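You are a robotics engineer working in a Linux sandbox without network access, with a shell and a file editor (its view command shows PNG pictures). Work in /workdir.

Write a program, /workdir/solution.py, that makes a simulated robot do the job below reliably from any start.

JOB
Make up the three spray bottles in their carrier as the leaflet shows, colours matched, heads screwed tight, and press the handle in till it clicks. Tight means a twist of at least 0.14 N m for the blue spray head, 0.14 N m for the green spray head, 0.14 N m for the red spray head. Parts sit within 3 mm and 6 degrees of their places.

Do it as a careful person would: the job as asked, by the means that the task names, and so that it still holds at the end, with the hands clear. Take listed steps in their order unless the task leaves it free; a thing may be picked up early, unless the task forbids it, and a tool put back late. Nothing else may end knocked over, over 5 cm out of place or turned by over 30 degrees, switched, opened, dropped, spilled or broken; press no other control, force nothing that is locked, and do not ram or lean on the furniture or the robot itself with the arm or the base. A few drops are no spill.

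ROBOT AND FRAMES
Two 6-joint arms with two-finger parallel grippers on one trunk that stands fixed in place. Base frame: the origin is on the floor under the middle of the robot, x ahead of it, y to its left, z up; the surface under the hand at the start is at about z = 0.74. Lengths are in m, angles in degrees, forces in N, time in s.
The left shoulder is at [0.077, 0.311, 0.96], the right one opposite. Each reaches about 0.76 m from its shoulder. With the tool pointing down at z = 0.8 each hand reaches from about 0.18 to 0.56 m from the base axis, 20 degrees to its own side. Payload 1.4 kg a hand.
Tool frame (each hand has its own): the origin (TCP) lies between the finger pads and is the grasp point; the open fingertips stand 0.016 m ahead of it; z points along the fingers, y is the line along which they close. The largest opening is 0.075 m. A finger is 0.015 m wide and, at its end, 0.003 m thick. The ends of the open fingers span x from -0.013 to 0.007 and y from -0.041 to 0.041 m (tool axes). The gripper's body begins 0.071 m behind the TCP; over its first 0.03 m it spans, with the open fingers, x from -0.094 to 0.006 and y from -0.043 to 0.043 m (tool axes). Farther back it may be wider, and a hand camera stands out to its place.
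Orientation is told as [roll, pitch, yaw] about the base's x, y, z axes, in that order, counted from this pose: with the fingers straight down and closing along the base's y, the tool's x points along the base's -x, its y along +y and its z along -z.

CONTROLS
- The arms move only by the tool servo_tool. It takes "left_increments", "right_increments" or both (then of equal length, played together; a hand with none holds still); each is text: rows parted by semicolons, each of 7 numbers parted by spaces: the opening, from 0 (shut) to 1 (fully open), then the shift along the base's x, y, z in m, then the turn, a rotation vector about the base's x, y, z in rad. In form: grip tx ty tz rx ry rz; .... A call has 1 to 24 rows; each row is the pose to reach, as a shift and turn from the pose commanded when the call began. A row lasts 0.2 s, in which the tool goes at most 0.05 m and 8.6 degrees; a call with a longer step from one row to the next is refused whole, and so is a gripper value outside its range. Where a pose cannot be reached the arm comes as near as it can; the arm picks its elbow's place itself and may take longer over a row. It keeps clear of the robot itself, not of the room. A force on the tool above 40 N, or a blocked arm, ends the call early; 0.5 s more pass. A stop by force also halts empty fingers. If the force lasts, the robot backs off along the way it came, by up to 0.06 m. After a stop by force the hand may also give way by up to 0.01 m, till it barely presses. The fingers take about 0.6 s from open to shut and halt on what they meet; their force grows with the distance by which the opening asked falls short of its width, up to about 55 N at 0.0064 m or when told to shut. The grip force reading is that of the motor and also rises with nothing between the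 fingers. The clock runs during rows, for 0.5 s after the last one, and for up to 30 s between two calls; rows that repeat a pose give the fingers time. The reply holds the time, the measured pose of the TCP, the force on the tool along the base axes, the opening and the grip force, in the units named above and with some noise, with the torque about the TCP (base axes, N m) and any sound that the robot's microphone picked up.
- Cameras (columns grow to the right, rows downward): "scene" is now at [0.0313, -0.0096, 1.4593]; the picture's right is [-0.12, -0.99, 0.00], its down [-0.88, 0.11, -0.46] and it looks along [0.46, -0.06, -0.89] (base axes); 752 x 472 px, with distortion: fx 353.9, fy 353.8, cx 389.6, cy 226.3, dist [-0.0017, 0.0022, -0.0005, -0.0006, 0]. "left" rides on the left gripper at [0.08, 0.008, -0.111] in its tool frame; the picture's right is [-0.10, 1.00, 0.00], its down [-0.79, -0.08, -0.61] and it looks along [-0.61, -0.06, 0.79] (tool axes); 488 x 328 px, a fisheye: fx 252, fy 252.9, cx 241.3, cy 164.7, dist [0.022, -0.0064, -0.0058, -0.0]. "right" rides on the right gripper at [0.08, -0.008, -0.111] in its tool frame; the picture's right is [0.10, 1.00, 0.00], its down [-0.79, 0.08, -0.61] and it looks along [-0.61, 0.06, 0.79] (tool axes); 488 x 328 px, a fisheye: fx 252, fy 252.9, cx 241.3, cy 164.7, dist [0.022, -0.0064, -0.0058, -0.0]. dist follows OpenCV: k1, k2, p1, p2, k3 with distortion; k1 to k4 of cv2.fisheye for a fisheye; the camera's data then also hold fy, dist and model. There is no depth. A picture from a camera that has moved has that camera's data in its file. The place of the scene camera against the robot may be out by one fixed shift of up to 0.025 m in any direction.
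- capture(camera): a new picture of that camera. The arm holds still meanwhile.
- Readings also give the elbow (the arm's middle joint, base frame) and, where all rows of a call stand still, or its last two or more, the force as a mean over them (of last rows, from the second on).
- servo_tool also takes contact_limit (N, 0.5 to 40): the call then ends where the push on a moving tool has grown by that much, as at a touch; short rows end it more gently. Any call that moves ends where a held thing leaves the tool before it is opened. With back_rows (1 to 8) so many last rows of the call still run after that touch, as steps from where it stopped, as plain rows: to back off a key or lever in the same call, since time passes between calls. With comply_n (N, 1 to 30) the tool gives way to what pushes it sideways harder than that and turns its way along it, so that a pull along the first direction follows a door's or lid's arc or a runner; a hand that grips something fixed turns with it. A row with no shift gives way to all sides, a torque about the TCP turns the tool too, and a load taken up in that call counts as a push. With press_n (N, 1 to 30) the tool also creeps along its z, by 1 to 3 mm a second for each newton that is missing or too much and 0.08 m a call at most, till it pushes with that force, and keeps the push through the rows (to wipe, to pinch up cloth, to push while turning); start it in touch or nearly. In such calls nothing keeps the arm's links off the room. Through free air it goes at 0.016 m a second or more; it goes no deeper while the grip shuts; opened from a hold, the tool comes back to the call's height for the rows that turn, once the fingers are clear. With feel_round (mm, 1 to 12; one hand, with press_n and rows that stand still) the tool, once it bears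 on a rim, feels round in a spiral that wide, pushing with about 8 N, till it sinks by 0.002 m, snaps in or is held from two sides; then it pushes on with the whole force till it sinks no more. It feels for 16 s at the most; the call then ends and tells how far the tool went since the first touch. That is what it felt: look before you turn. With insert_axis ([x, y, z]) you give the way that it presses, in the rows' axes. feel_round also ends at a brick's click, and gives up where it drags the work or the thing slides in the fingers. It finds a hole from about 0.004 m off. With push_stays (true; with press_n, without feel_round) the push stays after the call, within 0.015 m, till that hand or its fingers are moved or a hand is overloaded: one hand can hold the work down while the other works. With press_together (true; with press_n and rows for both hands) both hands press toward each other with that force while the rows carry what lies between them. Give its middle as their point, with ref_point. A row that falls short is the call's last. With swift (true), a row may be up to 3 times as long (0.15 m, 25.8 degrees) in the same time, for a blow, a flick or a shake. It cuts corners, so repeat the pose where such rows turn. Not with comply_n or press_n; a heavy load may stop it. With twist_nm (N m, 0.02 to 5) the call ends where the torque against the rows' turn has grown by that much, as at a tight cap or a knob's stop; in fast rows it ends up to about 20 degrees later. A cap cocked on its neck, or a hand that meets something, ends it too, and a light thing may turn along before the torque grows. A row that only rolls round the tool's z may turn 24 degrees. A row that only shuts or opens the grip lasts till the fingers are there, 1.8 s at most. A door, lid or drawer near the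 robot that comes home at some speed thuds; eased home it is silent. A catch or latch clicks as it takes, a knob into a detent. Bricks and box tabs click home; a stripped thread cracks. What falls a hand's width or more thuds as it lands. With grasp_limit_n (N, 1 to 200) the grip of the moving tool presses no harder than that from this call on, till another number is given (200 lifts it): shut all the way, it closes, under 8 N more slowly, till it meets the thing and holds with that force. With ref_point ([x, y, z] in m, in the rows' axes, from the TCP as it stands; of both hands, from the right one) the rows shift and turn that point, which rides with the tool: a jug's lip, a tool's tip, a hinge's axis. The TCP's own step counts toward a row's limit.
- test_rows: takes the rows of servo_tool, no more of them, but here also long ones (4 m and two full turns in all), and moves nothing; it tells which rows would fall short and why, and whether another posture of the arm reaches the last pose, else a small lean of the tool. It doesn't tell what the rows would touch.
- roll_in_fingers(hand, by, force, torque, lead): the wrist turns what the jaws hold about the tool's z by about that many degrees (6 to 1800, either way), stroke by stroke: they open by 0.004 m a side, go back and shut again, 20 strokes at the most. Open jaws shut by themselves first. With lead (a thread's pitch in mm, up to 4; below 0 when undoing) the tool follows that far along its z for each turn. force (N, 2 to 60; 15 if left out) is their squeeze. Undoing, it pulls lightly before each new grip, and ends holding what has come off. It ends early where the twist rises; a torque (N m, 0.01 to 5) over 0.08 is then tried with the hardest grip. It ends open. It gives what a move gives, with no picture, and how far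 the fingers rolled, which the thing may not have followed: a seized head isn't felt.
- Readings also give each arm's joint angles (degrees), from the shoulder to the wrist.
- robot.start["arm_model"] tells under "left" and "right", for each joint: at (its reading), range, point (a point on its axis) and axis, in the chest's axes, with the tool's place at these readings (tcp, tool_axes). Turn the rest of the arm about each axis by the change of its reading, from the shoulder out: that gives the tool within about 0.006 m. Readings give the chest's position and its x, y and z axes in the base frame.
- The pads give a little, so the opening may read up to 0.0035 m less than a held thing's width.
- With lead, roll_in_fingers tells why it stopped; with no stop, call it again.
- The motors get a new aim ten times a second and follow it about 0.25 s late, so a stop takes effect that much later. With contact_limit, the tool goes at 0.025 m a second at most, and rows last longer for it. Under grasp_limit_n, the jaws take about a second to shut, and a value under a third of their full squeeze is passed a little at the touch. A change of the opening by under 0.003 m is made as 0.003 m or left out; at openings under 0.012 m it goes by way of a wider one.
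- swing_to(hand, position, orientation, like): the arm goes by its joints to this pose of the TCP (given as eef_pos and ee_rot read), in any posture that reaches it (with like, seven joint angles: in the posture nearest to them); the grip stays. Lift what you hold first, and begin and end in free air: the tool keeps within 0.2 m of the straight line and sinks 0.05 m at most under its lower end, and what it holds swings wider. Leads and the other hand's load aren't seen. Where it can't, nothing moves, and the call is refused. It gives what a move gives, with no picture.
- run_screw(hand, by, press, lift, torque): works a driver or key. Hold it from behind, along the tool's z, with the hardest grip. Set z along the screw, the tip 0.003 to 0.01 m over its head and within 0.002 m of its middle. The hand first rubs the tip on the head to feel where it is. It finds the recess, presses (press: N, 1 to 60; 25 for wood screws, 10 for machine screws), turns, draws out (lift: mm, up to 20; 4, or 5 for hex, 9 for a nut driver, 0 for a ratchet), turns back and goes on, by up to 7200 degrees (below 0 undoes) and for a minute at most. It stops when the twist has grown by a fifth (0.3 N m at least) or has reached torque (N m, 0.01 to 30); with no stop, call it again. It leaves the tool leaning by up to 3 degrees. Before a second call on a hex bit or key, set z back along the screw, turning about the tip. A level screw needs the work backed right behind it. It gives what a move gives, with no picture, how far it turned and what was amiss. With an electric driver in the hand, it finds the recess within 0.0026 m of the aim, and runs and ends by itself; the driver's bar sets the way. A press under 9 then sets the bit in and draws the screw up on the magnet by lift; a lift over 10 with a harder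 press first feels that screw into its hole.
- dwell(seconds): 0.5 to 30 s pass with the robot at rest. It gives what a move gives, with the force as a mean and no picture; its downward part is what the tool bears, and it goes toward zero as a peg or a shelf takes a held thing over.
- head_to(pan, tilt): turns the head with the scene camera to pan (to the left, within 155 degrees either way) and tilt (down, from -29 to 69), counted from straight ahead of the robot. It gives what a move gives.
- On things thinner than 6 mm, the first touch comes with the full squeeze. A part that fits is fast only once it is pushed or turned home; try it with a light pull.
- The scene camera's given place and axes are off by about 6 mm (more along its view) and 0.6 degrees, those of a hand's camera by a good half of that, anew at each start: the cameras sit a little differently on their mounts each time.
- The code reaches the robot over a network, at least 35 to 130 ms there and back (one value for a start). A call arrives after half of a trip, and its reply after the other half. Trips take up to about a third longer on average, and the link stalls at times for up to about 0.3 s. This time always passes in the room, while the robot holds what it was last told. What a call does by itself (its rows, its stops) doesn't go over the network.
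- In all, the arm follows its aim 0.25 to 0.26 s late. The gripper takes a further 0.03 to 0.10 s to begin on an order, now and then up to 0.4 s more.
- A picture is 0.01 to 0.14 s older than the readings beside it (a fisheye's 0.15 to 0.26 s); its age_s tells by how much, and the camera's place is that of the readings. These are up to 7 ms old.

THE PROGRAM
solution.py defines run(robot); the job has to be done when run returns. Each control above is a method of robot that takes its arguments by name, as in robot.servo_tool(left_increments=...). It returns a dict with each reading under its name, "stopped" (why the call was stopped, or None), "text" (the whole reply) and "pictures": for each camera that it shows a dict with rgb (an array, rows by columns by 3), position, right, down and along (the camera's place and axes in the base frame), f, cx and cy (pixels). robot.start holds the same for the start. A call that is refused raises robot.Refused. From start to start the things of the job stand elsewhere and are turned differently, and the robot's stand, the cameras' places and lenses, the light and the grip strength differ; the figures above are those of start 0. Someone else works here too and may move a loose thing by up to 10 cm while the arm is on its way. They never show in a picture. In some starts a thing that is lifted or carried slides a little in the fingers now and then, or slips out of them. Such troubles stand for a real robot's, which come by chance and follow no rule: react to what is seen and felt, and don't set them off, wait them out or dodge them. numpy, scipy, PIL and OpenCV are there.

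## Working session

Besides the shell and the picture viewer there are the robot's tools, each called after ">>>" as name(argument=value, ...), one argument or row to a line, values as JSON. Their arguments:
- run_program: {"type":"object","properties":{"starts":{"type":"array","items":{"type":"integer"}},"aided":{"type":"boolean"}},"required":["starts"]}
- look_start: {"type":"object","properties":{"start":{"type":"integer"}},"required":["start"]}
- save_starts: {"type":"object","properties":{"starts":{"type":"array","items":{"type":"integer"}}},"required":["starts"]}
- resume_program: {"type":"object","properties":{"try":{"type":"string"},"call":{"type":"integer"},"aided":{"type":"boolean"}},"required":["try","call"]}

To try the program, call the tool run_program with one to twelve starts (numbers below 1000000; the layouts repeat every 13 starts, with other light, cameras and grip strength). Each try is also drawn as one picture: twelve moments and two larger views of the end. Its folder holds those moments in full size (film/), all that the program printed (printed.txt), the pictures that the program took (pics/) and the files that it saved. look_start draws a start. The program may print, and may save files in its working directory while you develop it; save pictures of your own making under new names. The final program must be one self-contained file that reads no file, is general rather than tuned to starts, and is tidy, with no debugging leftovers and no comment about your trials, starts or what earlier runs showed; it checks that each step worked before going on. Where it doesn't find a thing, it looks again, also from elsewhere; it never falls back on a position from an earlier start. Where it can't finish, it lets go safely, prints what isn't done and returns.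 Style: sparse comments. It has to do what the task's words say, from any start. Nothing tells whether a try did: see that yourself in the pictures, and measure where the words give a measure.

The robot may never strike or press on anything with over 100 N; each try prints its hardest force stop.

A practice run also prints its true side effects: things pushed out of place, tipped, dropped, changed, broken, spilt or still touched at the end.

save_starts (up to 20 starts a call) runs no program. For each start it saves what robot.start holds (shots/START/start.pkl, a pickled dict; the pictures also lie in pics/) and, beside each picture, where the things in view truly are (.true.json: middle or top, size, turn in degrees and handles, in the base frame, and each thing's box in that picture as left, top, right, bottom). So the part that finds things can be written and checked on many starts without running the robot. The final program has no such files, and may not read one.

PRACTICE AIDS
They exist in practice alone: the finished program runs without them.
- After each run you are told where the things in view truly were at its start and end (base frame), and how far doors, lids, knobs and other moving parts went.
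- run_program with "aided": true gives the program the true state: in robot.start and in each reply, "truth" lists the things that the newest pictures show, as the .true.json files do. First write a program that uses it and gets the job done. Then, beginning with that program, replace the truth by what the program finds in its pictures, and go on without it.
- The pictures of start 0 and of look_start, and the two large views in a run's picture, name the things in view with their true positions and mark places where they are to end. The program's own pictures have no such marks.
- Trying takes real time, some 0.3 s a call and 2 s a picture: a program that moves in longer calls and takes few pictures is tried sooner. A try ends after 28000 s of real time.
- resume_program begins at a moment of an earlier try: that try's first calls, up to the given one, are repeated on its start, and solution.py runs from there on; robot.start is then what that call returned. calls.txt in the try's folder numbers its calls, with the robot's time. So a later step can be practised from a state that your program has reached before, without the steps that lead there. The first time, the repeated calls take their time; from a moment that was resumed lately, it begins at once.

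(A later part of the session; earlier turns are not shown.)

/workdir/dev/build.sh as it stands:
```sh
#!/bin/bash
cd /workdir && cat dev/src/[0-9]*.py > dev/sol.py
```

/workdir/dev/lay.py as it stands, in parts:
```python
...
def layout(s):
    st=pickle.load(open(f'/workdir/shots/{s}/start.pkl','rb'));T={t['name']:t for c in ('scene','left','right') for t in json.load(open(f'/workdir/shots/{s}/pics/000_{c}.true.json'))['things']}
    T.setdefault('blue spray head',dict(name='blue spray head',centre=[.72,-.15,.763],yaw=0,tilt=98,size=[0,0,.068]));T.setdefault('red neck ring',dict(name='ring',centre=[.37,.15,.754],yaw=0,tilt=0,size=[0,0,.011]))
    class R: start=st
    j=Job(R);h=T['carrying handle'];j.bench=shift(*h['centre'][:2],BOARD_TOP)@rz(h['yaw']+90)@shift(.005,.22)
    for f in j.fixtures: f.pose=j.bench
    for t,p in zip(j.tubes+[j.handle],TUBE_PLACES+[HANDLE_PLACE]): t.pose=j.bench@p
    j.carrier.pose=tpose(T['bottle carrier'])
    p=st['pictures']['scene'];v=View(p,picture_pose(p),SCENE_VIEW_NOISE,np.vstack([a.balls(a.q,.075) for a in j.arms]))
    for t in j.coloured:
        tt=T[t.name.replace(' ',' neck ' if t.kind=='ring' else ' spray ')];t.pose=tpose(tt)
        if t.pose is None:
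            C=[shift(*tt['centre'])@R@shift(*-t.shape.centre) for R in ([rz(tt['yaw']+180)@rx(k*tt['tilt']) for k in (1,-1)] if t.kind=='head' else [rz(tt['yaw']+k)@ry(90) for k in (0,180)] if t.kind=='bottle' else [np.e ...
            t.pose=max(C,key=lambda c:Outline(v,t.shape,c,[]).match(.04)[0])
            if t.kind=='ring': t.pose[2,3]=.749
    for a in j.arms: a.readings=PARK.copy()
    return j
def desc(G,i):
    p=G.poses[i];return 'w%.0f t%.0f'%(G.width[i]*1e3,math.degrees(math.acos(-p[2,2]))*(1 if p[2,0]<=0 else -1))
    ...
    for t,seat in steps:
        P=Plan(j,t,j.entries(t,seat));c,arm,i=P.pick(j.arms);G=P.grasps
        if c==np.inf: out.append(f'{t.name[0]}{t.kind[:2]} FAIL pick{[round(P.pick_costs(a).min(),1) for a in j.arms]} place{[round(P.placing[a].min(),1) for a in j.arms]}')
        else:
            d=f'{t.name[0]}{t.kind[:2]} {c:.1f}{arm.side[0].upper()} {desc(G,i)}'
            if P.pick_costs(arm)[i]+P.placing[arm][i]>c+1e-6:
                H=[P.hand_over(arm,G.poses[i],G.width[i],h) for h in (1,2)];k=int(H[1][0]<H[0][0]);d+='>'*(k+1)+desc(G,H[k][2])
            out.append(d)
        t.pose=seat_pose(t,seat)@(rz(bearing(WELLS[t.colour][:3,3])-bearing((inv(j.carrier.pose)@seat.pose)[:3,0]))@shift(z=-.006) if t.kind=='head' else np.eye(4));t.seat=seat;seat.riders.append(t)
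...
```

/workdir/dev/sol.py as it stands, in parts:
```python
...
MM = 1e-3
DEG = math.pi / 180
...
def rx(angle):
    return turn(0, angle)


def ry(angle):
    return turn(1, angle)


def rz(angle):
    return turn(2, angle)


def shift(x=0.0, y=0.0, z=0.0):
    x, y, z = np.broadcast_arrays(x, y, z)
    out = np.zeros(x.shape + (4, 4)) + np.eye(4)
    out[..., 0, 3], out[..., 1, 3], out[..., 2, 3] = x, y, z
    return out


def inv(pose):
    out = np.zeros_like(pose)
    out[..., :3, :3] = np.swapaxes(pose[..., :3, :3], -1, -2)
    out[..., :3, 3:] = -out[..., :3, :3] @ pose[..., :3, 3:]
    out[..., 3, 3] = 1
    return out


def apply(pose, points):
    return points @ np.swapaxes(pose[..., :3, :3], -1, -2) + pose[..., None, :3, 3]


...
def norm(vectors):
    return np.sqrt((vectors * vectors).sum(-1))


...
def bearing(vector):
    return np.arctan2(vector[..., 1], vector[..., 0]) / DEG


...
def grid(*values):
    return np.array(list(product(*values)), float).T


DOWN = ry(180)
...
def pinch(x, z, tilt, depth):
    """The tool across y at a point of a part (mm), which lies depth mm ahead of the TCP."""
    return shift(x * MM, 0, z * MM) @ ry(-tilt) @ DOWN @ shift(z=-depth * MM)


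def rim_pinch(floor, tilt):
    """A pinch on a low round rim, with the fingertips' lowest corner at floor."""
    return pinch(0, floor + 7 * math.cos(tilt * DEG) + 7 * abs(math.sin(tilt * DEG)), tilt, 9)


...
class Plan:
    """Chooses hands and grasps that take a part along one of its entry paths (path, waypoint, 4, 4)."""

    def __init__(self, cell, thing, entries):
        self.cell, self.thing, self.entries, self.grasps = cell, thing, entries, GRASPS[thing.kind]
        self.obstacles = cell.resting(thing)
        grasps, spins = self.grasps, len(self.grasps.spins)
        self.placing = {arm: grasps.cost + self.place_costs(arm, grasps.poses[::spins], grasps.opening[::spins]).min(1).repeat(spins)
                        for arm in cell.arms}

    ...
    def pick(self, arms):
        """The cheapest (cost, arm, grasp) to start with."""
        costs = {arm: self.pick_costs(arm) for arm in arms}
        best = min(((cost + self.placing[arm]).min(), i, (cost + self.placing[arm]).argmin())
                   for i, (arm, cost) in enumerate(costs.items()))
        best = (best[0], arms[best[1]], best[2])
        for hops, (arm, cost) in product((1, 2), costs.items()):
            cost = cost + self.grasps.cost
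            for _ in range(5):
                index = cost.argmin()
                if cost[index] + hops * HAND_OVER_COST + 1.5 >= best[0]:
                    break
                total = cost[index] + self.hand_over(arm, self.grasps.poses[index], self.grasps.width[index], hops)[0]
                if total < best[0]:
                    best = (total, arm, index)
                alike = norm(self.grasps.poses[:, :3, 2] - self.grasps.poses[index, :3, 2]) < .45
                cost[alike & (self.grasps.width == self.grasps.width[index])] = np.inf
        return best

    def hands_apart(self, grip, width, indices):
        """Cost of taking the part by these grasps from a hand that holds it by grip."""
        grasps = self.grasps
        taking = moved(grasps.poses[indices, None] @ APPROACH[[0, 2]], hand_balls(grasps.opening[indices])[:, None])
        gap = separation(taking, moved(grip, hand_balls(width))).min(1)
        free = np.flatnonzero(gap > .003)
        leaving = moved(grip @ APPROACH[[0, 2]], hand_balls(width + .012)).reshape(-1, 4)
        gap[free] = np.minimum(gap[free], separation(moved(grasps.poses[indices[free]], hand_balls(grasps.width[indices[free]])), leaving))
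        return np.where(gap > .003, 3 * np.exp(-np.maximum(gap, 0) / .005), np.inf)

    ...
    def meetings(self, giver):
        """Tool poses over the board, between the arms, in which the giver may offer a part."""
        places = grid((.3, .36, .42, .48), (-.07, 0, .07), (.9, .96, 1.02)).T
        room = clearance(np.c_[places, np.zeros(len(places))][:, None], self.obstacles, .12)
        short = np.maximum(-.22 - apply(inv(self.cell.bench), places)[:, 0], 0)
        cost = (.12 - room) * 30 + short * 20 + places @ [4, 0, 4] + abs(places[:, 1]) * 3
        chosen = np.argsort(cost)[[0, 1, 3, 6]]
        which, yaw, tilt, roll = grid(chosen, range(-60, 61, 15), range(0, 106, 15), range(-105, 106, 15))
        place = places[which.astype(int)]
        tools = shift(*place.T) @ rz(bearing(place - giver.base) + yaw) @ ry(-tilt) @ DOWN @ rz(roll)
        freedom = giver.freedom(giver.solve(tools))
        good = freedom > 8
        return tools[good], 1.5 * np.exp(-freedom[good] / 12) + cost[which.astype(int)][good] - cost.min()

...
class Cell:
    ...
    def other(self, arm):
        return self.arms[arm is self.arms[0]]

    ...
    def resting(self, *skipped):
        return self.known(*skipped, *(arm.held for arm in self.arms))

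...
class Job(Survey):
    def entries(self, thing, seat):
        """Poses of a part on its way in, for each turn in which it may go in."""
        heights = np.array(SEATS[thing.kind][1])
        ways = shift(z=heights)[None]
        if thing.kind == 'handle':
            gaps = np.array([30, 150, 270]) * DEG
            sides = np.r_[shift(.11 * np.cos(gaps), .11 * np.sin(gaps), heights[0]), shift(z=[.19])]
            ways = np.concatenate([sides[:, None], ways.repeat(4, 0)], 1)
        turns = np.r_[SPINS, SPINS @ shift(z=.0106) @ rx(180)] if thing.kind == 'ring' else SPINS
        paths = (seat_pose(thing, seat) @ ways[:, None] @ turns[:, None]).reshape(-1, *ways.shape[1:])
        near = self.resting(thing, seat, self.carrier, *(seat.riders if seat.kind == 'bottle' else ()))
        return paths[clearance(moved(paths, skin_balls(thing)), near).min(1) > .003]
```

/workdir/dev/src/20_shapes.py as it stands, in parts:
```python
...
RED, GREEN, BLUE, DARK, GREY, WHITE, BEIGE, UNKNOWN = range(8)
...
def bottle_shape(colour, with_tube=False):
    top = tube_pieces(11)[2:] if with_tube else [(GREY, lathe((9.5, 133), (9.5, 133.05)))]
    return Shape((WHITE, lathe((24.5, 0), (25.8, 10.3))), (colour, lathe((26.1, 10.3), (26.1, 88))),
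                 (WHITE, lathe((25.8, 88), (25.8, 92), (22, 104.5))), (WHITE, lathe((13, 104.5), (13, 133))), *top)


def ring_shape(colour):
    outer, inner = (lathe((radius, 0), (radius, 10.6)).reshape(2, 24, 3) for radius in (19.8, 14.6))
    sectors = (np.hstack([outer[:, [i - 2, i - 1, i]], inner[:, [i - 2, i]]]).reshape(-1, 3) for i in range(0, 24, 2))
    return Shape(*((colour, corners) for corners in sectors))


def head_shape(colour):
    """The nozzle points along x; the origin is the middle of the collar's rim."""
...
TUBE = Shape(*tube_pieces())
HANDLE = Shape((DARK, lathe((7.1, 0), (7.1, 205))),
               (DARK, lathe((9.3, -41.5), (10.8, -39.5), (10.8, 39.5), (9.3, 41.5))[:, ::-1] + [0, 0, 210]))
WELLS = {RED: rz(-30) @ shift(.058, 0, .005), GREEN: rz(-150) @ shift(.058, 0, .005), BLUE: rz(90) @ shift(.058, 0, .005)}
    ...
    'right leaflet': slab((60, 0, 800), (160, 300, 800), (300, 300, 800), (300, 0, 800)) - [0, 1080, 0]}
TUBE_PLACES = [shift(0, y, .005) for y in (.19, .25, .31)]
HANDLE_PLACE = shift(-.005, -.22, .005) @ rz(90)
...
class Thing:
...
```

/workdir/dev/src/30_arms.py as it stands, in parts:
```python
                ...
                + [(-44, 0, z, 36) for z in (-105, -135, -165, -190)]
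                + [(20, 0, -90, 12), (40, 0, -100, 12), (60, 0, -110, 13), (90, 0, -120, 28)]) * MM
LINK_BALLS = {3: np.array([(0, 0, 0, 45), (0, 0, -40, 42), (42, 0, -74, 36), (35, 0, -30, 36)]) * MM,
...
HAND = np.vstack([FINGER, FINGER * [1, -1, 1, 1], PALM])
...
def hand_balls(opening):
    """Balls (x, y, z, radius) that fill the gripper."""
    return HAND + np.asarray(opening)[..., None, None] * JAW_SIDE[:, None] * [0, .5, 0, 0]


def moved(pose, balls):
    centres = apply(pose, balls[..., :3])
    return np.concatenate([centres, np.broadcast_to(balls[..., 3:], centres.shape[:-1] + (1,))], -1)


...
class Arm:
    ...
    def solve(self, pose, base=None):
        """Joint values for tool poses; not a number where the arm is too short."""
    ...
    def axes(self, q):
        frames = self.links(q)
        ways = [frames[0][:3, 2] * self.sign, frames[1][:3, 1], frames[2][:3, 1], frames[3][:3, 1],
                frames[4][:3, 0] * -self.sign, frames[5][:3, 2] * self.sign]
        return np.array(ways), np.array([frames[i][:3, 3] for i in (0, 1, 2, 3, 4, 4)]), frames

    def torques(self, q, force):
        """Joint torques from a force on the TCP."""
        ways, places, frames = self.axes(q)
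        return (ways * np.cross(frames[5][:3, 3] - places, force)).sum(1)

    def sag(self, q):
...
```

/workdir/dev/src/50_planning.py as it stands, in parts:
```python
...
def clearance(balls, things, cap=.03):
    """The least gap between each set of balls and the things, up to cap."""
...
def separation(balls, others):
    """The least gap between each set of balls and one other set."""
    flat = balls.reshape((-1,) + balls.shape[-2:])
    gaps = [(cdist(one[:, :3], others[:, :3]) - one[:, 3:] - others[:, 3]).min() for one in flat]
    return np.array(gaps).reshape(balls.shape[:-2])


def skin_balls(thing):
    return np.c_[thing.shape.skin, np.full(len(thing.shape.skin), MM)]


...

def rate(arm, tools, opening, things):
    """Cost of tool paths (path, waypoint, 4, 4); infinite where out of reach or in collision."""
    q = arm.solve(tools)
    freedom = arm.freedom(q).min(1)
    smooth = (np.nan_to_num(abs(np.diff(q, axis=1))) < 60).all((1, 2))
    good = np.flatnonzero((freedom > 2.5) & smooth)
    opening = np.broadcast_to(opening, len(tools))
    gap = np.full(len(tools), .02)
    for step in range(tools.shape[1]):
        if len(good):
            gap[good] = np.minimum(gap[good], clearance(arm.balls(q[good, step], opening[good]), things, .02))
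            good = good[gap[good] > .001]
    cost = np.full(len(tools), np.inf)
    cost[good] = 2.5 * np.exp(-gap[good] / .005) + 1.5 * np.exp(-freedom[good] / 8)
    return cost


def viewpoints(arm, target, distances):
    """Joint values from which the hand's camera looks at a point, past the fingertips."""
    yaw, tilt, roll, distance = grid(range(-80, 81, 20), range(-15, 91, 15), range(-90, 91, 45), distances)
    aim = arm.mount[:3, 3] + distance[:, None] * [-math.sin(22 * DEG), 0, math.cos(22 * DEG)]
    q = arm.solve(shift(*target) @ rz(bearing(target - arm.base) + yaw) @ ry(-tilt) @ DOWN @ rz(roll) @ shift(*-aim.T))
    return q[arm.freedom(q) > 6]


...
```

View /workdir/v/a.png

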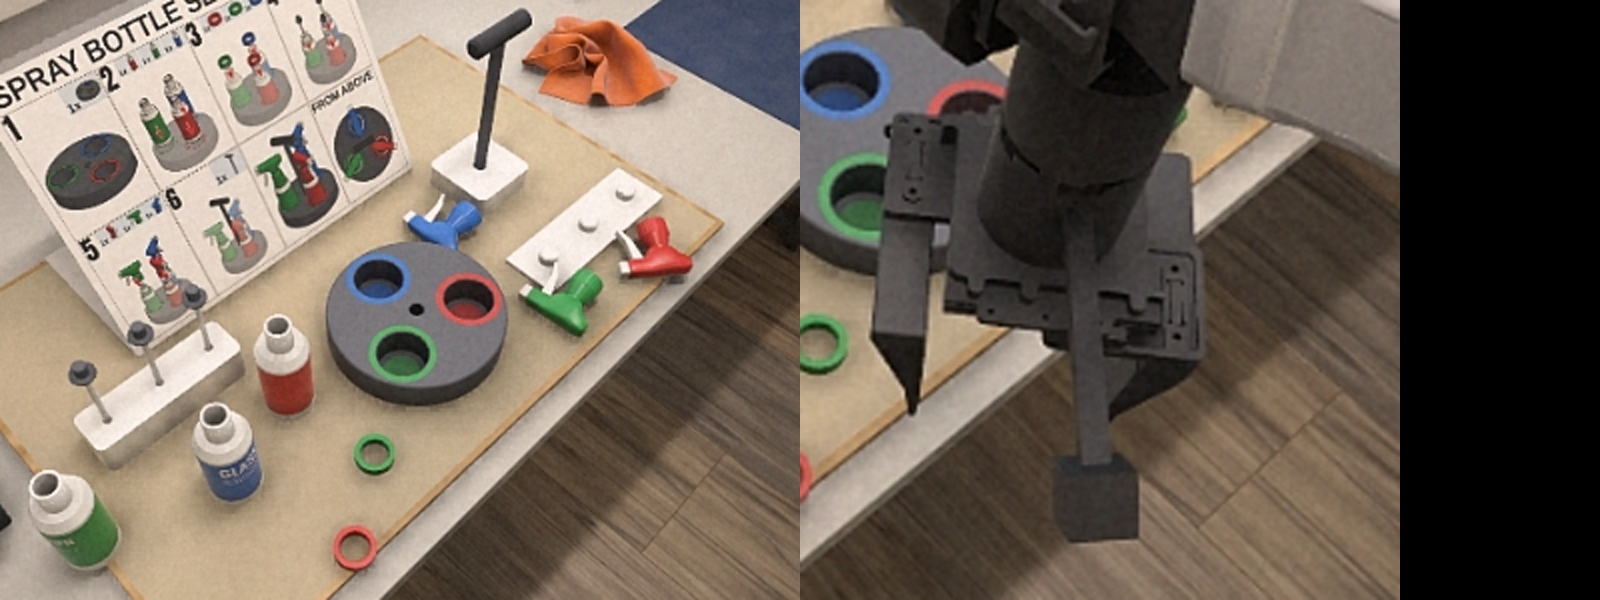

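```bash
cd /workdir; export OMP_NUM_THREADS=1; python - <<'E'
import re
def sub(f,a,b):
    s=open(f).read();assert s.count(a)==1,(f,a,s.count(a));open(f,'w').write(s.replace(a,b))
sub('dev/src/30_arms.py','''(60, 0, -110, 13), (90, 0, -120, 28)]) * MM''','''(60, 0, -110, 13), (89, 0, -122, 18)]
                + [(89 + x, y, z - 122, 10) for x, z in ((1, 9), (9, -1), (-1, -9), (-9, 1)) for y in (-13, 13)]) * MM''')
sub('dev/src/30_arms.py','''    def torques(self, q, force):
        """Joint torques from a force on the TCP."""
        ways, places, frames = self.axes(q)
        return (ways * np.cross(frames[5][:3, 3] - places, force)).sum(1)
''','''    def levers(self, q, point):
        """Joint torques for each unit of force and of torque at a point of the tool."""
        ways, places, frames = self.axes(q)
        return np.c_[np.cross(ways, apply(frames[5], point) - places), ways]
''')
s=open('dev/src/50_planning.py').read()
a=s.index('def rate(');b=s.index('def viewpoints(')
s=s[:a]+'''def rate(arm, tools, opening, things):
    """Cost of tool paths (path, waypoint, 4, 4); infinite where out of reach or in collision."""
    good, q = np.arange(len(tools)), np.zeros(tools.shape[:2] + (6,))
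    freedom, gap = np.full(len(tools), 99.0), np.full(len(tools), .02)
    for step in range(tools.shape[1]):
        q[good, step] = arm.solve(tools[good, step])
        freedom[good] = np.minimum(freedom[good], arm.freedom(q[good, step]))
        good = good[freedom[good] > 2.5]
    good = good[(abs(np.diff(q[good], axis=1)) < 60).all((1, 2))]
    opening = np.broadcast_to(opening, len(tools))
    floors, others = ([t for t in things if (t.name in FLOORS) == floor] for floor in (True, False))
    for step in range(tools.shape[1]):
        for part in np.split(good, range(500, len(good), 500)) if len(good) else ():
            balls = arm.balls(q[part, step], opening[part])
            gap[part] = np.min([gap[part], clearance(balls, others, .02), 4 * clearance(balls, floors, .005)], 0)
        good = good[gap[good] > .001]
    cost = np.full(len(tools), np.inf)
    cost[good] = 4 * np.exp(-gap[good] / .004) + 1.5 * np.exp(-freedom[good] / 8)
    return cost


'''+s[b:]
open('dev/src/50_planning.py','w').write(s)
sub('dev/src/20_shapes.py','TUBE_PLACES =',"FLOORS = ('board', 'table')\nTUBE_PLACES =")
E
cat > dev/src/55_grasps.py <<'E'


# ---------------------------------------------------------------- grasps, hand-overs and regrasps

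APPROACH = shift(z=[0, -.015, -.03, -.05])
SPINS = rz(np.arange(0, 360, 10))
LIFTS = {'bottle': .05, 'ring': .04, 'tube': .06, 'head': .04, 'handle': .045}
HAND_OVER_COST, PUT_DOWN_COST = 3.0, 3.5
# The poses in which a part may be put down on the way.
STATIONS = {'bottle': SPINS, 'ring': np.r_[SPINS, SPINS @ shift(z=.0106) @ rx(180)],
            'head': np.concatenate([shift(z=z) @ SPINS[::3] @ rx(roll) for z, roll in ((0, 0), (.017, 98), (.017, -98))])}


def pinch(x, z, tilt, depth):
    """The tool across y at a point of a part (mm), which lies depth mm ahead of the TCP."""
    return shift(x * MM, 0, z * MM) @ ry(-tilt) @ DOWN @ shift(z=-depth * MM)


def rim_pinch(floor, tilt):
    """A pinch on a low round rim, with the fingertips' lowest corner at floor."""
    return pinch(0, floor + 7 * abs(math.cos(tilt * DEG)) + 7 * abs(math.sin(tilt * DEG)), tilt, 9)


# Each grasp: the tool's pose on the part, the width, the gap for each finger, a cost, and whether it will do for fitting.
def bottle_grasps():
    for tilt in range(-130, 131, 10):
        yield pinch(0, 121, tilt, 4), 25, 8, abs(tilt) / 150, True
    for z, tilt in product((40, 74), (*range(45, 136, 15), *range(-135, -44, 15))):
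        yield pinch(0, z, tilt, 0), 52, 8, .8 + abs(abs(tilt) - 90) / 150, True


def ring_grasps():
    for face in (np.eye(4), shift(z=.0106) @ rx(180)):
        for tilt in range(-80, 81, 10):
            yield face @ rim_pinch(2.5, tilt), 39, 6, abs(tilt) / 100, True
        for side, roll, tilt in product((-1, 1), (-10, 0, 10), range(-40, 41, 10)):
            wall = shift(0, side * .0165, .005) @ rx(roll) @ shift(z=-.005)
            yield face @ wall @ rim_pinch(3 + abs(roll) / 8, tilt), 7, 5.5, .5 + abs(roll) / 20, False


def tube_grasps():
    for tilt in range(-80, 81, 10):
        yield rim_pinch(126.5, tilt), 12, 9, abs(tilt) / 150, True
    for z, tilt in product((65, 100), (*range(45, 136, 15), *range(-135, -44, 15))):
        yield pinch(0, z, tilt, 12), 6, 9, .5 + abs(abs(tilt) - 90) / 150, False


def head_grasps():
    for flip, tilt in product((0, 180), range(-120, 121, 10)):
        yield shift(-.005) @ rz(flip) @ pinch(0, 53, tilt, 4), 24, 8, abs(tilt) / 200, True
    for spin, tilt in product(SPINS, range(-135, 136, 15)):
        yield spin @ rim_pinch(3, tilt), 33, 5.5, .3, True
    for roll, tilt in product((-90, 90), range(-180, 180, 10)):
        yield shift(.045, 0, .055) @ rx(roll) @ pinch(0, 0, tilt, 9), 17, 6, 2, False
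        yield shift(z=.0328) @ rx(roll) @ pinch(0, 0, tilt, 7), 66, 4.5, 2.5, False


def handle_grasps():
    for flip, x, roll, tilt in product((0, 180), (0, -22, 22), range(-90, 91, 15), range(-90, 91, 15)):
        cost = (abs(roll) + abs(tilt)) / 200 + abs(x) / 20
        yield rz(flip) @ shift(z=.21) @ rx(roll) @ pinch(x, 0, tilt, 3), 21, 8, cost, True
    for spin, z, tilt in product(SPINS[::2], (120, 155, 183), (60, 75, 90, 105, -70, -90, -110)):
        yield spin @ pinch(0, z, tilt, 7), 14, 8, .6, True


class Grasps:
    """The ways to hold a kind of part."""

    def __init__(self, shape, options, round_part):
        poses, width, gap, cost, firm = map(np.array, zip(*options))
        width, opening = width * MM, (width + 2 * gap) * MM
        part = [Thing('part', 'part', shape, pose=np.eye(4))]
        free = clearance(moved(poses[:, None] @ APPROACH, hand_balls(opening)[:, None]), part).min(1)
        good = np.flatnonzero((free > .002) & (clearance(moved(poses, hand_balls(width)), part) > -.002))
        self.spins = SPINS if round_part else SPINS[:1]
        self.poses = (self.spins @ poses[good, None]).reshape(-1, 4, 4)
        self.width, self.opening, self.cost, self.firm = (
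            values[good].repeat(len(self.spins)) for values in (width, opening, cost + np.exp(-free / .002) * 2, firm))


GRASPS = {'bottle': Grasps(bottle_shape(RED), bottle_grasps(), True), 'ring': Grasps(ring_shape(RED), ring_grasps(), True),
          'tube': Grasps(TUBE, tube_grasps(), True), 'head': Grasps(head_shape(RED), head_grasps(), False),
          'handle': Grasps(HANDLE, handle_grasps(), False)}
NO_WAY = (np.inf, None)


def cheapest(cost, count):
    order = np.argsort(cost)[:count]
    return order[np.isfinite(cost[order])]


def best_of(*options):
    return min(options, key=lambda option: option[0])


class Plan:
    """Chooses hands and grasps that take a part along one of its entry paths (path, waypoint, 4, 4)."""

    def __init__(self, cell, thing, entries, tolls):
        self.cell, self.thing, self.entries, self.tolls = cell, thing, entries, tolls
        self.grasps, self.obstacles = GRASPS[thing.kind], cell.resting(thing)
        self.placing, self.onward_costs = {}, {}
        spins = len(self.grasps.spins)
        for arm in cell.arms:
            costs = [(self.path_costs(arm, self.grasps.poses[i], i, entries) + tolls).min(initial=np.inf)
                     if self.grasps.firm[i] else np.inf for i in range(0, len(self.grasps.poses), spins)]
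            self.placing[arm] = np.repeat(costs, spins)

    def path_costs(self, arm, grip, index, paths):
        tools = paths[:, ::-1] @ grip
        return rate(arm, np.concatenate([tools, tools[:, :1] @ APPROACH[2]], 1), self.grasps.opening[index], self.obstacles)

    def pick_costs(self, arm, pose, indices=slice(None)):
        tools = (pose @ self.grasps.poses[indices])[:, None]
        tools = np.concatenate([shift(z=LIFTS[self.thing.kind]) @ tools, tools @ APPROACH], 1)
        return rate(arm, tools, self.grasps.opening[indices], self.obstacles) + self.grasps.cost[indices]

    def pick(self):
        """The cheapest (cost, arm, grasp) to start with."""
        grasps = self.grasps
        costs = {arm: self.pick_costs(arm, self.thing.pose) + self.cell.grudges(self.thing, arm) for arm in self.cell.arms}
        best = best_of(*(((cost + self.placing[arm]).min(), arm, (cost + self.placing[arm]).argmin()) for arm, cost in costs.items()))
        for _, (arm, cost) in product(range(4), costs.items()):
            index = cost.argmin()
            if cost[index] < np.inf:
                onward = self.onward(arm, grasps.poses[index], index, best[0] - cost[index])
                best = best_of(best, (cost[index] + onward[0], arm, index))
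                alike = norm(grasps.poses[:, :3, 2] - grasps.poses[index, :3, 2]) < .45
                cost[alike & (grasps.width == grasps.width[index])] = np.inf
        return best

    def onward(self, arm, grip, index, limit=np.inf):
        """The cheapest (cost, action, details) for a part in a hand; dearer ways than limit are not sought."""
        best = NO_WAY
        if self.grasps.firm[index] and len(self.entries):
            cost = self.path_costs(arm, grip, index, self.entries) + self.tolls
            best = (cost.min(), 'insert', self.entries[cost.argmin()])
        if min(limit, best[0]) > HAND_OVER_COST + 1:
            best = best_of(best, self.hand_over(arm, grip, self.grasps.width[index]))
        if min(limit, best[0]) > PUT_DOWN_COST + 2 and self.thing.kind in STATIONS:
            best = best_of(best, self.put_down(arm, grip, index))
        return best

    def put_down(self, arm, grip, index):
        places = apply(self.cell.bench, grid(np.arange(-.21, .03, .03), np.arange(-.33, .34, .03), [0]).T)
        room = clearance(np.c_[places + [0, 0, .01], np.zeros(len(places))][:, None],
                         [t for t in self.obstacles if t.name not in FLOORS], .11)
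        cost = (.11 - room) * 10 + abs(norm((places - arm.base)[:, :2]) - .38) * 3
        cost[room < self.thing.shape.radius + .025] = np.inf
        best = NO_WAY
        for place in cheapest(cost, 9)[::4]:
            rests = shift(*places[place]) @ STATIONS[self.thing.kind]
            paths = shift(z=[.04, 0]) @ rests[:, None]
            costs = self.path_costs(arm, grip, index, paths) + cost[place] + PUT_DOWN_COST
            for i in cheapest(costs, 1 if len(self.grasps.spins) > 1 else 12):
                if costs[i] + 1 < best[0]:
                    if (arm, place, i) not in self.onward_costs:
                        self.onward_costs[arm, place, i] = self.direct_cost(rests[i])
                    best = best_of(best, (costs[i] + self.onward_costs[arm, place, i], 'put down', paths[i]))
        return best

    def direct_cost(self, pose):
        able = {arm: np.flatnonzero(np.isfinite(cost)) for arm, cost in self.placing.items()}
        return min((self.pick_costs(arm, pose, some) + self.placing[arm][some]).min(initial=np.inf) for arm, some in able.items())

    def hands_apart(self, grip, width, indices):
        """Cost of taking the part by these grasps from a hand that holds it by grip."""
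        grasps = self.grasps
        taking = moved(grasps.poses[indices, None] @ APPROACH[[0, 2]], hand_balls(grasps.opening[indices])[:, None])
        gap = separation(taking, moved(grip, hand_balls(width))).min(1)
        free = np.flatnonzero(gap > .003)
        leaving = moved(grip @ APPROACH[[0, 2]], hand_balls(width + .012)).reshape(-1, 4)
        holding = moved(grasps.poses[indices[free]], hand_balls(grasps.width[indices[free]]))
        gap[free] = np.minimum(gap[free], separation(holding, leaving))
        return np.where(gap > .003, 3 * np.exp(-np.maximum(gap, 0) / .005), np.inf)

    def hand_over(self, giver, grip, width):
        taker, grasps = self.cell.other(giver), self.grasps
        value = self.placing[taker] + grasps.cost + self.cell.grudges(self.thing, taker)
        indices = cheapest(value, 700)
        cost = value[indices] + self.hands_apart(grip, width, indices)
        indices, cost = indices[cheapest(cost, 150)], cost[cheapest(cost, 150)]
        meetings, ease = self.meetings(giver)
        meeting, lot = np.zeros((len(indices), 3), int), np.zeros((len(indices), 3))
        for i, index in enumerate(indices):
            freedom = taker.freedom(taker.solve(meetings @ (inv(grip) @ grasps.poses[index])))
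            total = np.where(freedom > 6, ease + 1.5 * np.exp(-np.maximum(freedom, 0) / 12), np.inf)
            meeting[i] = np.argsort(total)[[0, 3, 12]]
            lot[i] = cost[i] + total[meeting[i]] + HAND_OVER_COST
        best = NO_WAY
        for flat in cheapest(lot.ravel(), 60):
            if lot.flat[flat] < best[0]:
                index, tool = indices[flat // 3], meetings[meeting.flat[flat]]
                best = best_of(best, (lot.flat[flat] + self.meeting_cost(giver, tool, grip, width, index), 'hand over', tool, index))
        return best

    def meetings(self, giver):
        """Tool poses over the board, between the arms, in which the giver may offer a part."""
        places = grid((.3, .36, .42, .48), (-.07, 0, .07), (.9, .96, 1.02)).T
        room = clearance(np.c_[places, np.zeros(len(places))][:, None], self.obstacles, .12)
        short = np.maximum(-.22 - apply(inv(self.cell.bench), places)[:, 0], 0)
        cost = (.12 - room) * 30 + short * 20 + places @ [4, 0, 4] + abs(places[:, 1]) * 3
        chosen = np.argsort(cost)[[0, 1, 3, 6]]
        which, yaw, tilt, roll = grid(chosen, range(-60, 61, 15), range(0, 106, 15), range(-105, 106, 15))
        place = places[which.astype(int)]
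        tools = shift(*place.T) @ rz(bearing(place - giver.base) + yaw) @ ry(-tilt) @ DOWN @ rz(roll)
        freedom = giver.freedom(giver.solve(tools))
        good = freedom > 8
        return tools[good], 1.5 * np.exp(-freedom[good] / 12) + cost[which.astype(int)][good] - cost.min()

    def meeting_cost(self, giver, tool, grip, width, index):
        taker, opening = self.cell.other(giver), self.grasps.opening[index]
        leaving, taking = tool @ APPROACH, tool @ inv(grip) @ self.grasps.poses[index] @ APPROACH
        cost = rate(giver, leaving[None], width + .012, self.obstacles)[0] + rate(taker, taking[None], opening, self.obstacles)[0]
        if cost < np.inf:
            one, two = giver.balls(giver.solve(tool), width), taker.balls(taker.solve(taking[0]), opening)
            gap = min(separation(one[len(HAND):], two), separation(two[len(HAND):], one),
                      clearance(moved(tool @ inv(grip), skin_balls(self.thing)), self.obstacles))
            cost += 0 if gap > .02 else np.inf
        return cost
E
cat > dev/src/80_job.py <<'E'


# ---------------------------------------------------------------- the job

# For each kind: its seated height in the frame of what takes it, and the heights over that on its way in.
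SEATS = {'bottle': (0, (.052, .025, .001)), 'ring': (.105, (.04, .025, .007)), 'tube': (.011, (.135, .07, .002)),
         'head': (.123, (.037, .02, 0)), 'handle': (.011, (.045, .025, .005))}


def seat_pose(thing, seat):
    return seat.pose @ (WELLS[thing.colour] if thing.kind == 'bottle' else shift(z=SEATS[thing.kind][0]))


class Job(Survey):

    def grudges(self, thing, arm):
        return 0

    def entries(self, thing, seat):
        """Poses of a part on its way in, for each turn in which it may go in."""
        heights = np.array(SEATS[thing.kind][1])
        ways = shift(z=heights)[None]
        if thing.kind == 'handle':
            gaps = np.array([30, 150, 270]) * DEG
            sides = np.r_[shift(.11 * np.cos(gaps), .11 * np.sin(gaps), heights[0]), shift(z=[.19])]
            ways = np.concatenate([sides[:, None], ways.repeat(4, 0)], 1)
        turns = STATIONS['ring'] if thing.kind == 'ring' else SPINS
        paths = (seat_pose(thing, seat) @ ways[:, None] @ turns[:, None]).reshape(-1, *ways.shape[1:])
        near = self.resting(thing, seat, self.carrier, *(seat.riders if seat.kind == 'bottle' else ()))
        paths = paths[clearance(moved(paths, skin_balls(thing)), near).min(1) > .003]
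        return paths, np.zeros(len(paths))
E
python - <<'E'
s=open('/workdir/dev/lay.py').read()
s=s.replace("P=Plan(j,t,j.entries(t,seat));c,arm,i=P.pick(j.arms)","P=Plan(j,t,*j.entries(t,seat));c,arm,i=P.pick()").replace("P.pick_costs(a).min()","P.pick_costs(a,t.pose).min()")
a=s.index("            if P.pick_costs(arm)[i]");b=s.index("            out.append(d)")
s=s[:a]+"""            o=P.onward(arm,G.poses[i],i)
            d+={'insert':'','put down':' PUT'}.get(o[1],'') if o[1]!='hand over' else '>'+desc(G,o[3])
"""+s[b:]
s=s.replace("    for a in j.arms: a.readings","    if s==4: j.heads[BLUE].pose=shift(.702,-.064,.763)@rz(44)@rx(-98)@shift(*-j.heads[BLUE].shape.centre)\n    for a in j.arms: a.readings")
open('/workdir/dev/lay.py','w').write(s)
E
dev/build.sh; (timeout 550 python dev/lay.py 0 1 2 3 4 5 6 > /tmp/a.txt 2>&1 & timeout 550 python dev/lay.py 7 8 9 10 11 12 > /tmp/b.txt 2>&1; wait); cat /tmp/a.txt /tmp/b.txt | sed 's/dtu[^|]*| //g'
```

```text
{'bottle': 1548, 'ring': 3384, 'tube': 1512, 'head': 430, 'handle': 772}
0 13s rbo 0.6R w25 t60 | gbo 0.6L w25 t20 | bbo 0.6L w25 t10 | rri 1.0R w39 t30 | gri 5.7L w7 t30>w39 t140 | bri 0.7L w39 t-20 | bhe 4.3R w33 t120>w24 t30 | rhe 1.2R w33 t-60 | ghe 5.4L w33 t-90>w24 t-40 | hha 0.5R w21 t15
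1 11s rbo 0.6R w25 t70 | gbo 0.6L w25 t20 | bbo 0.6L w25 t10 | rri 1.0L w39 t30 | gri 1.0L w39 t-30 | bri 0.7L w39 t-20 | rhe 2.3R w33 t-60 | bhe 1.2R w33 t-60 | ghe 7.7R w33 t90>w24 t20 | hha 1.4R w21 t30
2 11s bbo 0.6L w25 t20 | rbo 0.6L w25 t20 | gbo 0.7L w25 t40 | bri 1.0L w39 t-30 | rri 0.8L w39 t20 | gri 0.9L w39 t-30 | bhe 5.7R w33 t135>w24 t70 | ghe 0.3R w24 t30 | rhe 1.4R w33 t-60 | hha 0.5R w21 t33
3 14s gbo 4.4L w52 t75 | rbo 4.7L w52 t105>w25 t60 | bbo 0.6L w25 t20 | gri 7.2L w7 t22>w39 t-130 | rri 1.0L w39 t-20 | bri 0.9L w39 t-30 | rhe 4.3R w33 t135>w24 t60 | ghe 7.2R w33 t-105>w24 t-50 | bhe 1.5R w33 t-60 | hha 0.5R w21 t33
4 11s rbo 0.6R w25 t70 | bbo 0.6R w25 t70 | gbo 0.6R w25 t70 | rri 1.1R w39 t30 | bri 1.2R w39 t50 | gri 1.0R w39 t30 | bhe FAIL pick[(inf), (inf)] place[(0.0), (0.0)] | rhe 4.5R w33 t135>w24 t80 | ghe 2.1R w33 t90 | hha 2.0R w21 t75
5 11s bbo 0.7L w25 t50 | rbo 0.6L w25 t60 | gbo 0.6R w25 t20 | bri 1.1R w39 t40 | rri 0.9R w39 t-20 | gri 1.0R w39 t-20 | bhe 4.6R w33 t105>w24 t50 | ghe 4.7R w33 t105>w24 t30 | rhe 3.5R w33 t-60 | hha 0.6R w21 t15
6 12s gbo 4.6L w52 t90>w25 t20 | bbo 0.6L w25 t60 | rbo 0.6L w25 t70 | gri 1.0R w39 t20 | bri 1.1R w39 t30 | rri 1.0R w39 t20 | ghe 2.2R w33 t-60 | rhe 2.3R w33 t-60 | bhe 6.6R w33 t135>w24 t60 | hha 1.0R w21 t-21
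{'bottle': 1548, 'ring': 3384, 'tube': 1512, 'head': 430, 'handle': 772}
7 11s gbo 4.6L w52 t90>w25 t20 | rbo 0.6R w25 t60 | bbo 0.6R w25 t10 | gri 1.0R w39 t-20 | rri 1.0R w39 t20 | bri 1.3L w39 t50 | rhe 7.9R w66 t90 PUT | ghe 4.9R w33 t120>w24 t70 | bhe 2.5R w33 t-60 | hha 0.4R w21 t33
8 10s bbo 0.6L w25 t60 | rbo 0.6L w25 t70 | gbo 0.6L w25 t60 | bri 1.1R w39 t30 | rri 0.9R w39 t-30 | gri 0.9R w39 t-20 | bhe 4.3R w33 t135>w24 t80 | ghe 4.4R w33 t105>w24 t40 | rhe FAIL pick[(inf), (inf)] place[(0.0), (0.1)] | hha 0.9R w21 t-33
9 11s rbo 0.6R w25 t70 | bbo 0.7L w25 t50 | gbo 0.6R w25 t70 | rri 1.0R w39 t30 | bri 1.2R w39 t50 | gri 1.0R w39 t30 | bhe FAIL pick[(inf), (inf)] place[(0.0), (0.0)] | rhe 0.5R w24 t60 | ghe 2.2R w33 t-60 | hha 1.9R w21 t75
10 11s rbo 0.6L w25 t60 | gbo 0.7L w25 t60 | bbo 0.6L w25 t60 | rri 0.9R w39 t-20 | gri 0.9R w39 t-20 | bri 6.7L w7 t31>w39 t140 | bhe 1.8R w33 t-60 | rhe 5.5R w33 t-60>w24 t70 | ghe 5.2R w33 t-90>w24 t90 | hha 0.5R w21 t33
11 11s bbo 0.6R w25 t70 | rbo 0.6L w25 t60 | gbo 0.6L w25 t20 | bri 1.1L w39 t40 | rri 1.0R w39 t30 | gri 1.0L w39 t-30 | bhe 4.8R w33 t-90>w24 t-60 | ghe 5.0R w33 t-90>w24 t-50 | rhe 4.7R w33 t-120>w24 t-60 | hha 1.4R w21 t30
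12 9s bbo 0.6L w25 t70 | rbo 0.6L w25 t60 | gbo 0.6L w25 t60 | bri 1.2R w39 t50 | rri 1.1L w39 t50 | gri 1.0R w39 t-30 | bhe 5.2R w33 t-90>w24 t100 | ghe 2.0R w33 t90 | rhe 4.8R w33 t-75>w24 t80 | hha 1.4R w21 t45
```

```bash
cd /workdir; export OMP_NUM_THREADS=1; grep -h -i -m3 'snap' runs/021_start2/printed.txt runs/020_start2/printed.txt | cut -c1-400; python - <<'E'
import pickle
st,log=pickle.load(open('/workdir/runs/021_start2/log.pkl','rb'))
keys={}
for n,k,r in log:
    for a,b in r.items():
        if a not in keys or (b is not None and keys[a] is None): keys[a]=b
for a,b in keys.items(): print(repr(a),str(b)[:110].replace('\n',' '))
E
head -5 runs/021_start2/calls.txt | cut -c1-200; ls runs/021_start2
```

```text
F=15 #12 t=284.4 [0.3914 0.0092 0.9666] [ -0.5 -19.6 -43.8] F [1.4, 0.5, 16.0] T [-0.04, 0.09, -0.03] open 0.0207 56.1 {'heard': 'snap'} 
'stopped' None
'text' t: 271.4 left_eef_pos: [0.2702, 0.2949, 0.9806] left_ee_rot: [-1.2, -26.9, -12.5] left_force: [0.2, 0.7, -0.6]
't' 271.4
'left_eef_pos' [0.2702, 0.2949, 0.9806]
'left_ee_rot' [-1.2, -26.9, -12.5]
'left_force' [0.2, 0.7, -0.6]
'left_mean force' [-0.04, 0.12, -0.07]
'left_ft_torque' [0.01, 0.05, 0.0]
'left_opening' 0.075
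'left_grip_force' 0.0
'left_joint angles' [-1.9, -28.9, 0.0, 127.1, 55.8, 82.4, -12.9]
'left_elbow' [-0.0471, 0.2961, 1.1909]
'right_eef_pos' [0.362, -0.0357, 0.9482]
'right_ee_rot' [-9.2, -79.2, 54.1]
'right_force' [0.1, 1.2, 0.1]
'right_mean force' [0.78, 0.9, -0.43]
'right_ft_torque' [0.01, -0.02, -0.04]
'right_opening' 0.0447
'right_grip_force' 0.0
'right_joint angles' [39.2, -3.2, 0.0, 155.1, -51.1, 84.6, -2.8]
'right_elbow' [0.0638, -0.2969, 1.224]
'chest position' [0.0001, -0.0, 0.9599]
'chest axes' [[1.0, 0.0, 0.0], [0.0, 1.0, 0.0], [0.0, 0.0, 1.0]]
'head pan, tilt' [0.0, 55.0]
'truth' [{'name': 'bottle carrier', 'centre': [0.394, 0.008, 0.769], 'size': [0.194, 0.194, 0.04], 'yaw': -88.0, 'tilt
'pictures' {}
"right joints allow a turn about the tool's z of" [150.0, -100.0]
"left joints allow a turn about the tool's z of" [120.0, -120.0]
'taken' 
'heard' snap
1 1.1 s head_to
2 3.9 s servo_tool
3 5.0 s servo_tool
4 6.5 s servo_tool
5 10.7 s servo_tool
calls.txt
film
film.png
log.pkl
pics
printed.txt
solution.py
```

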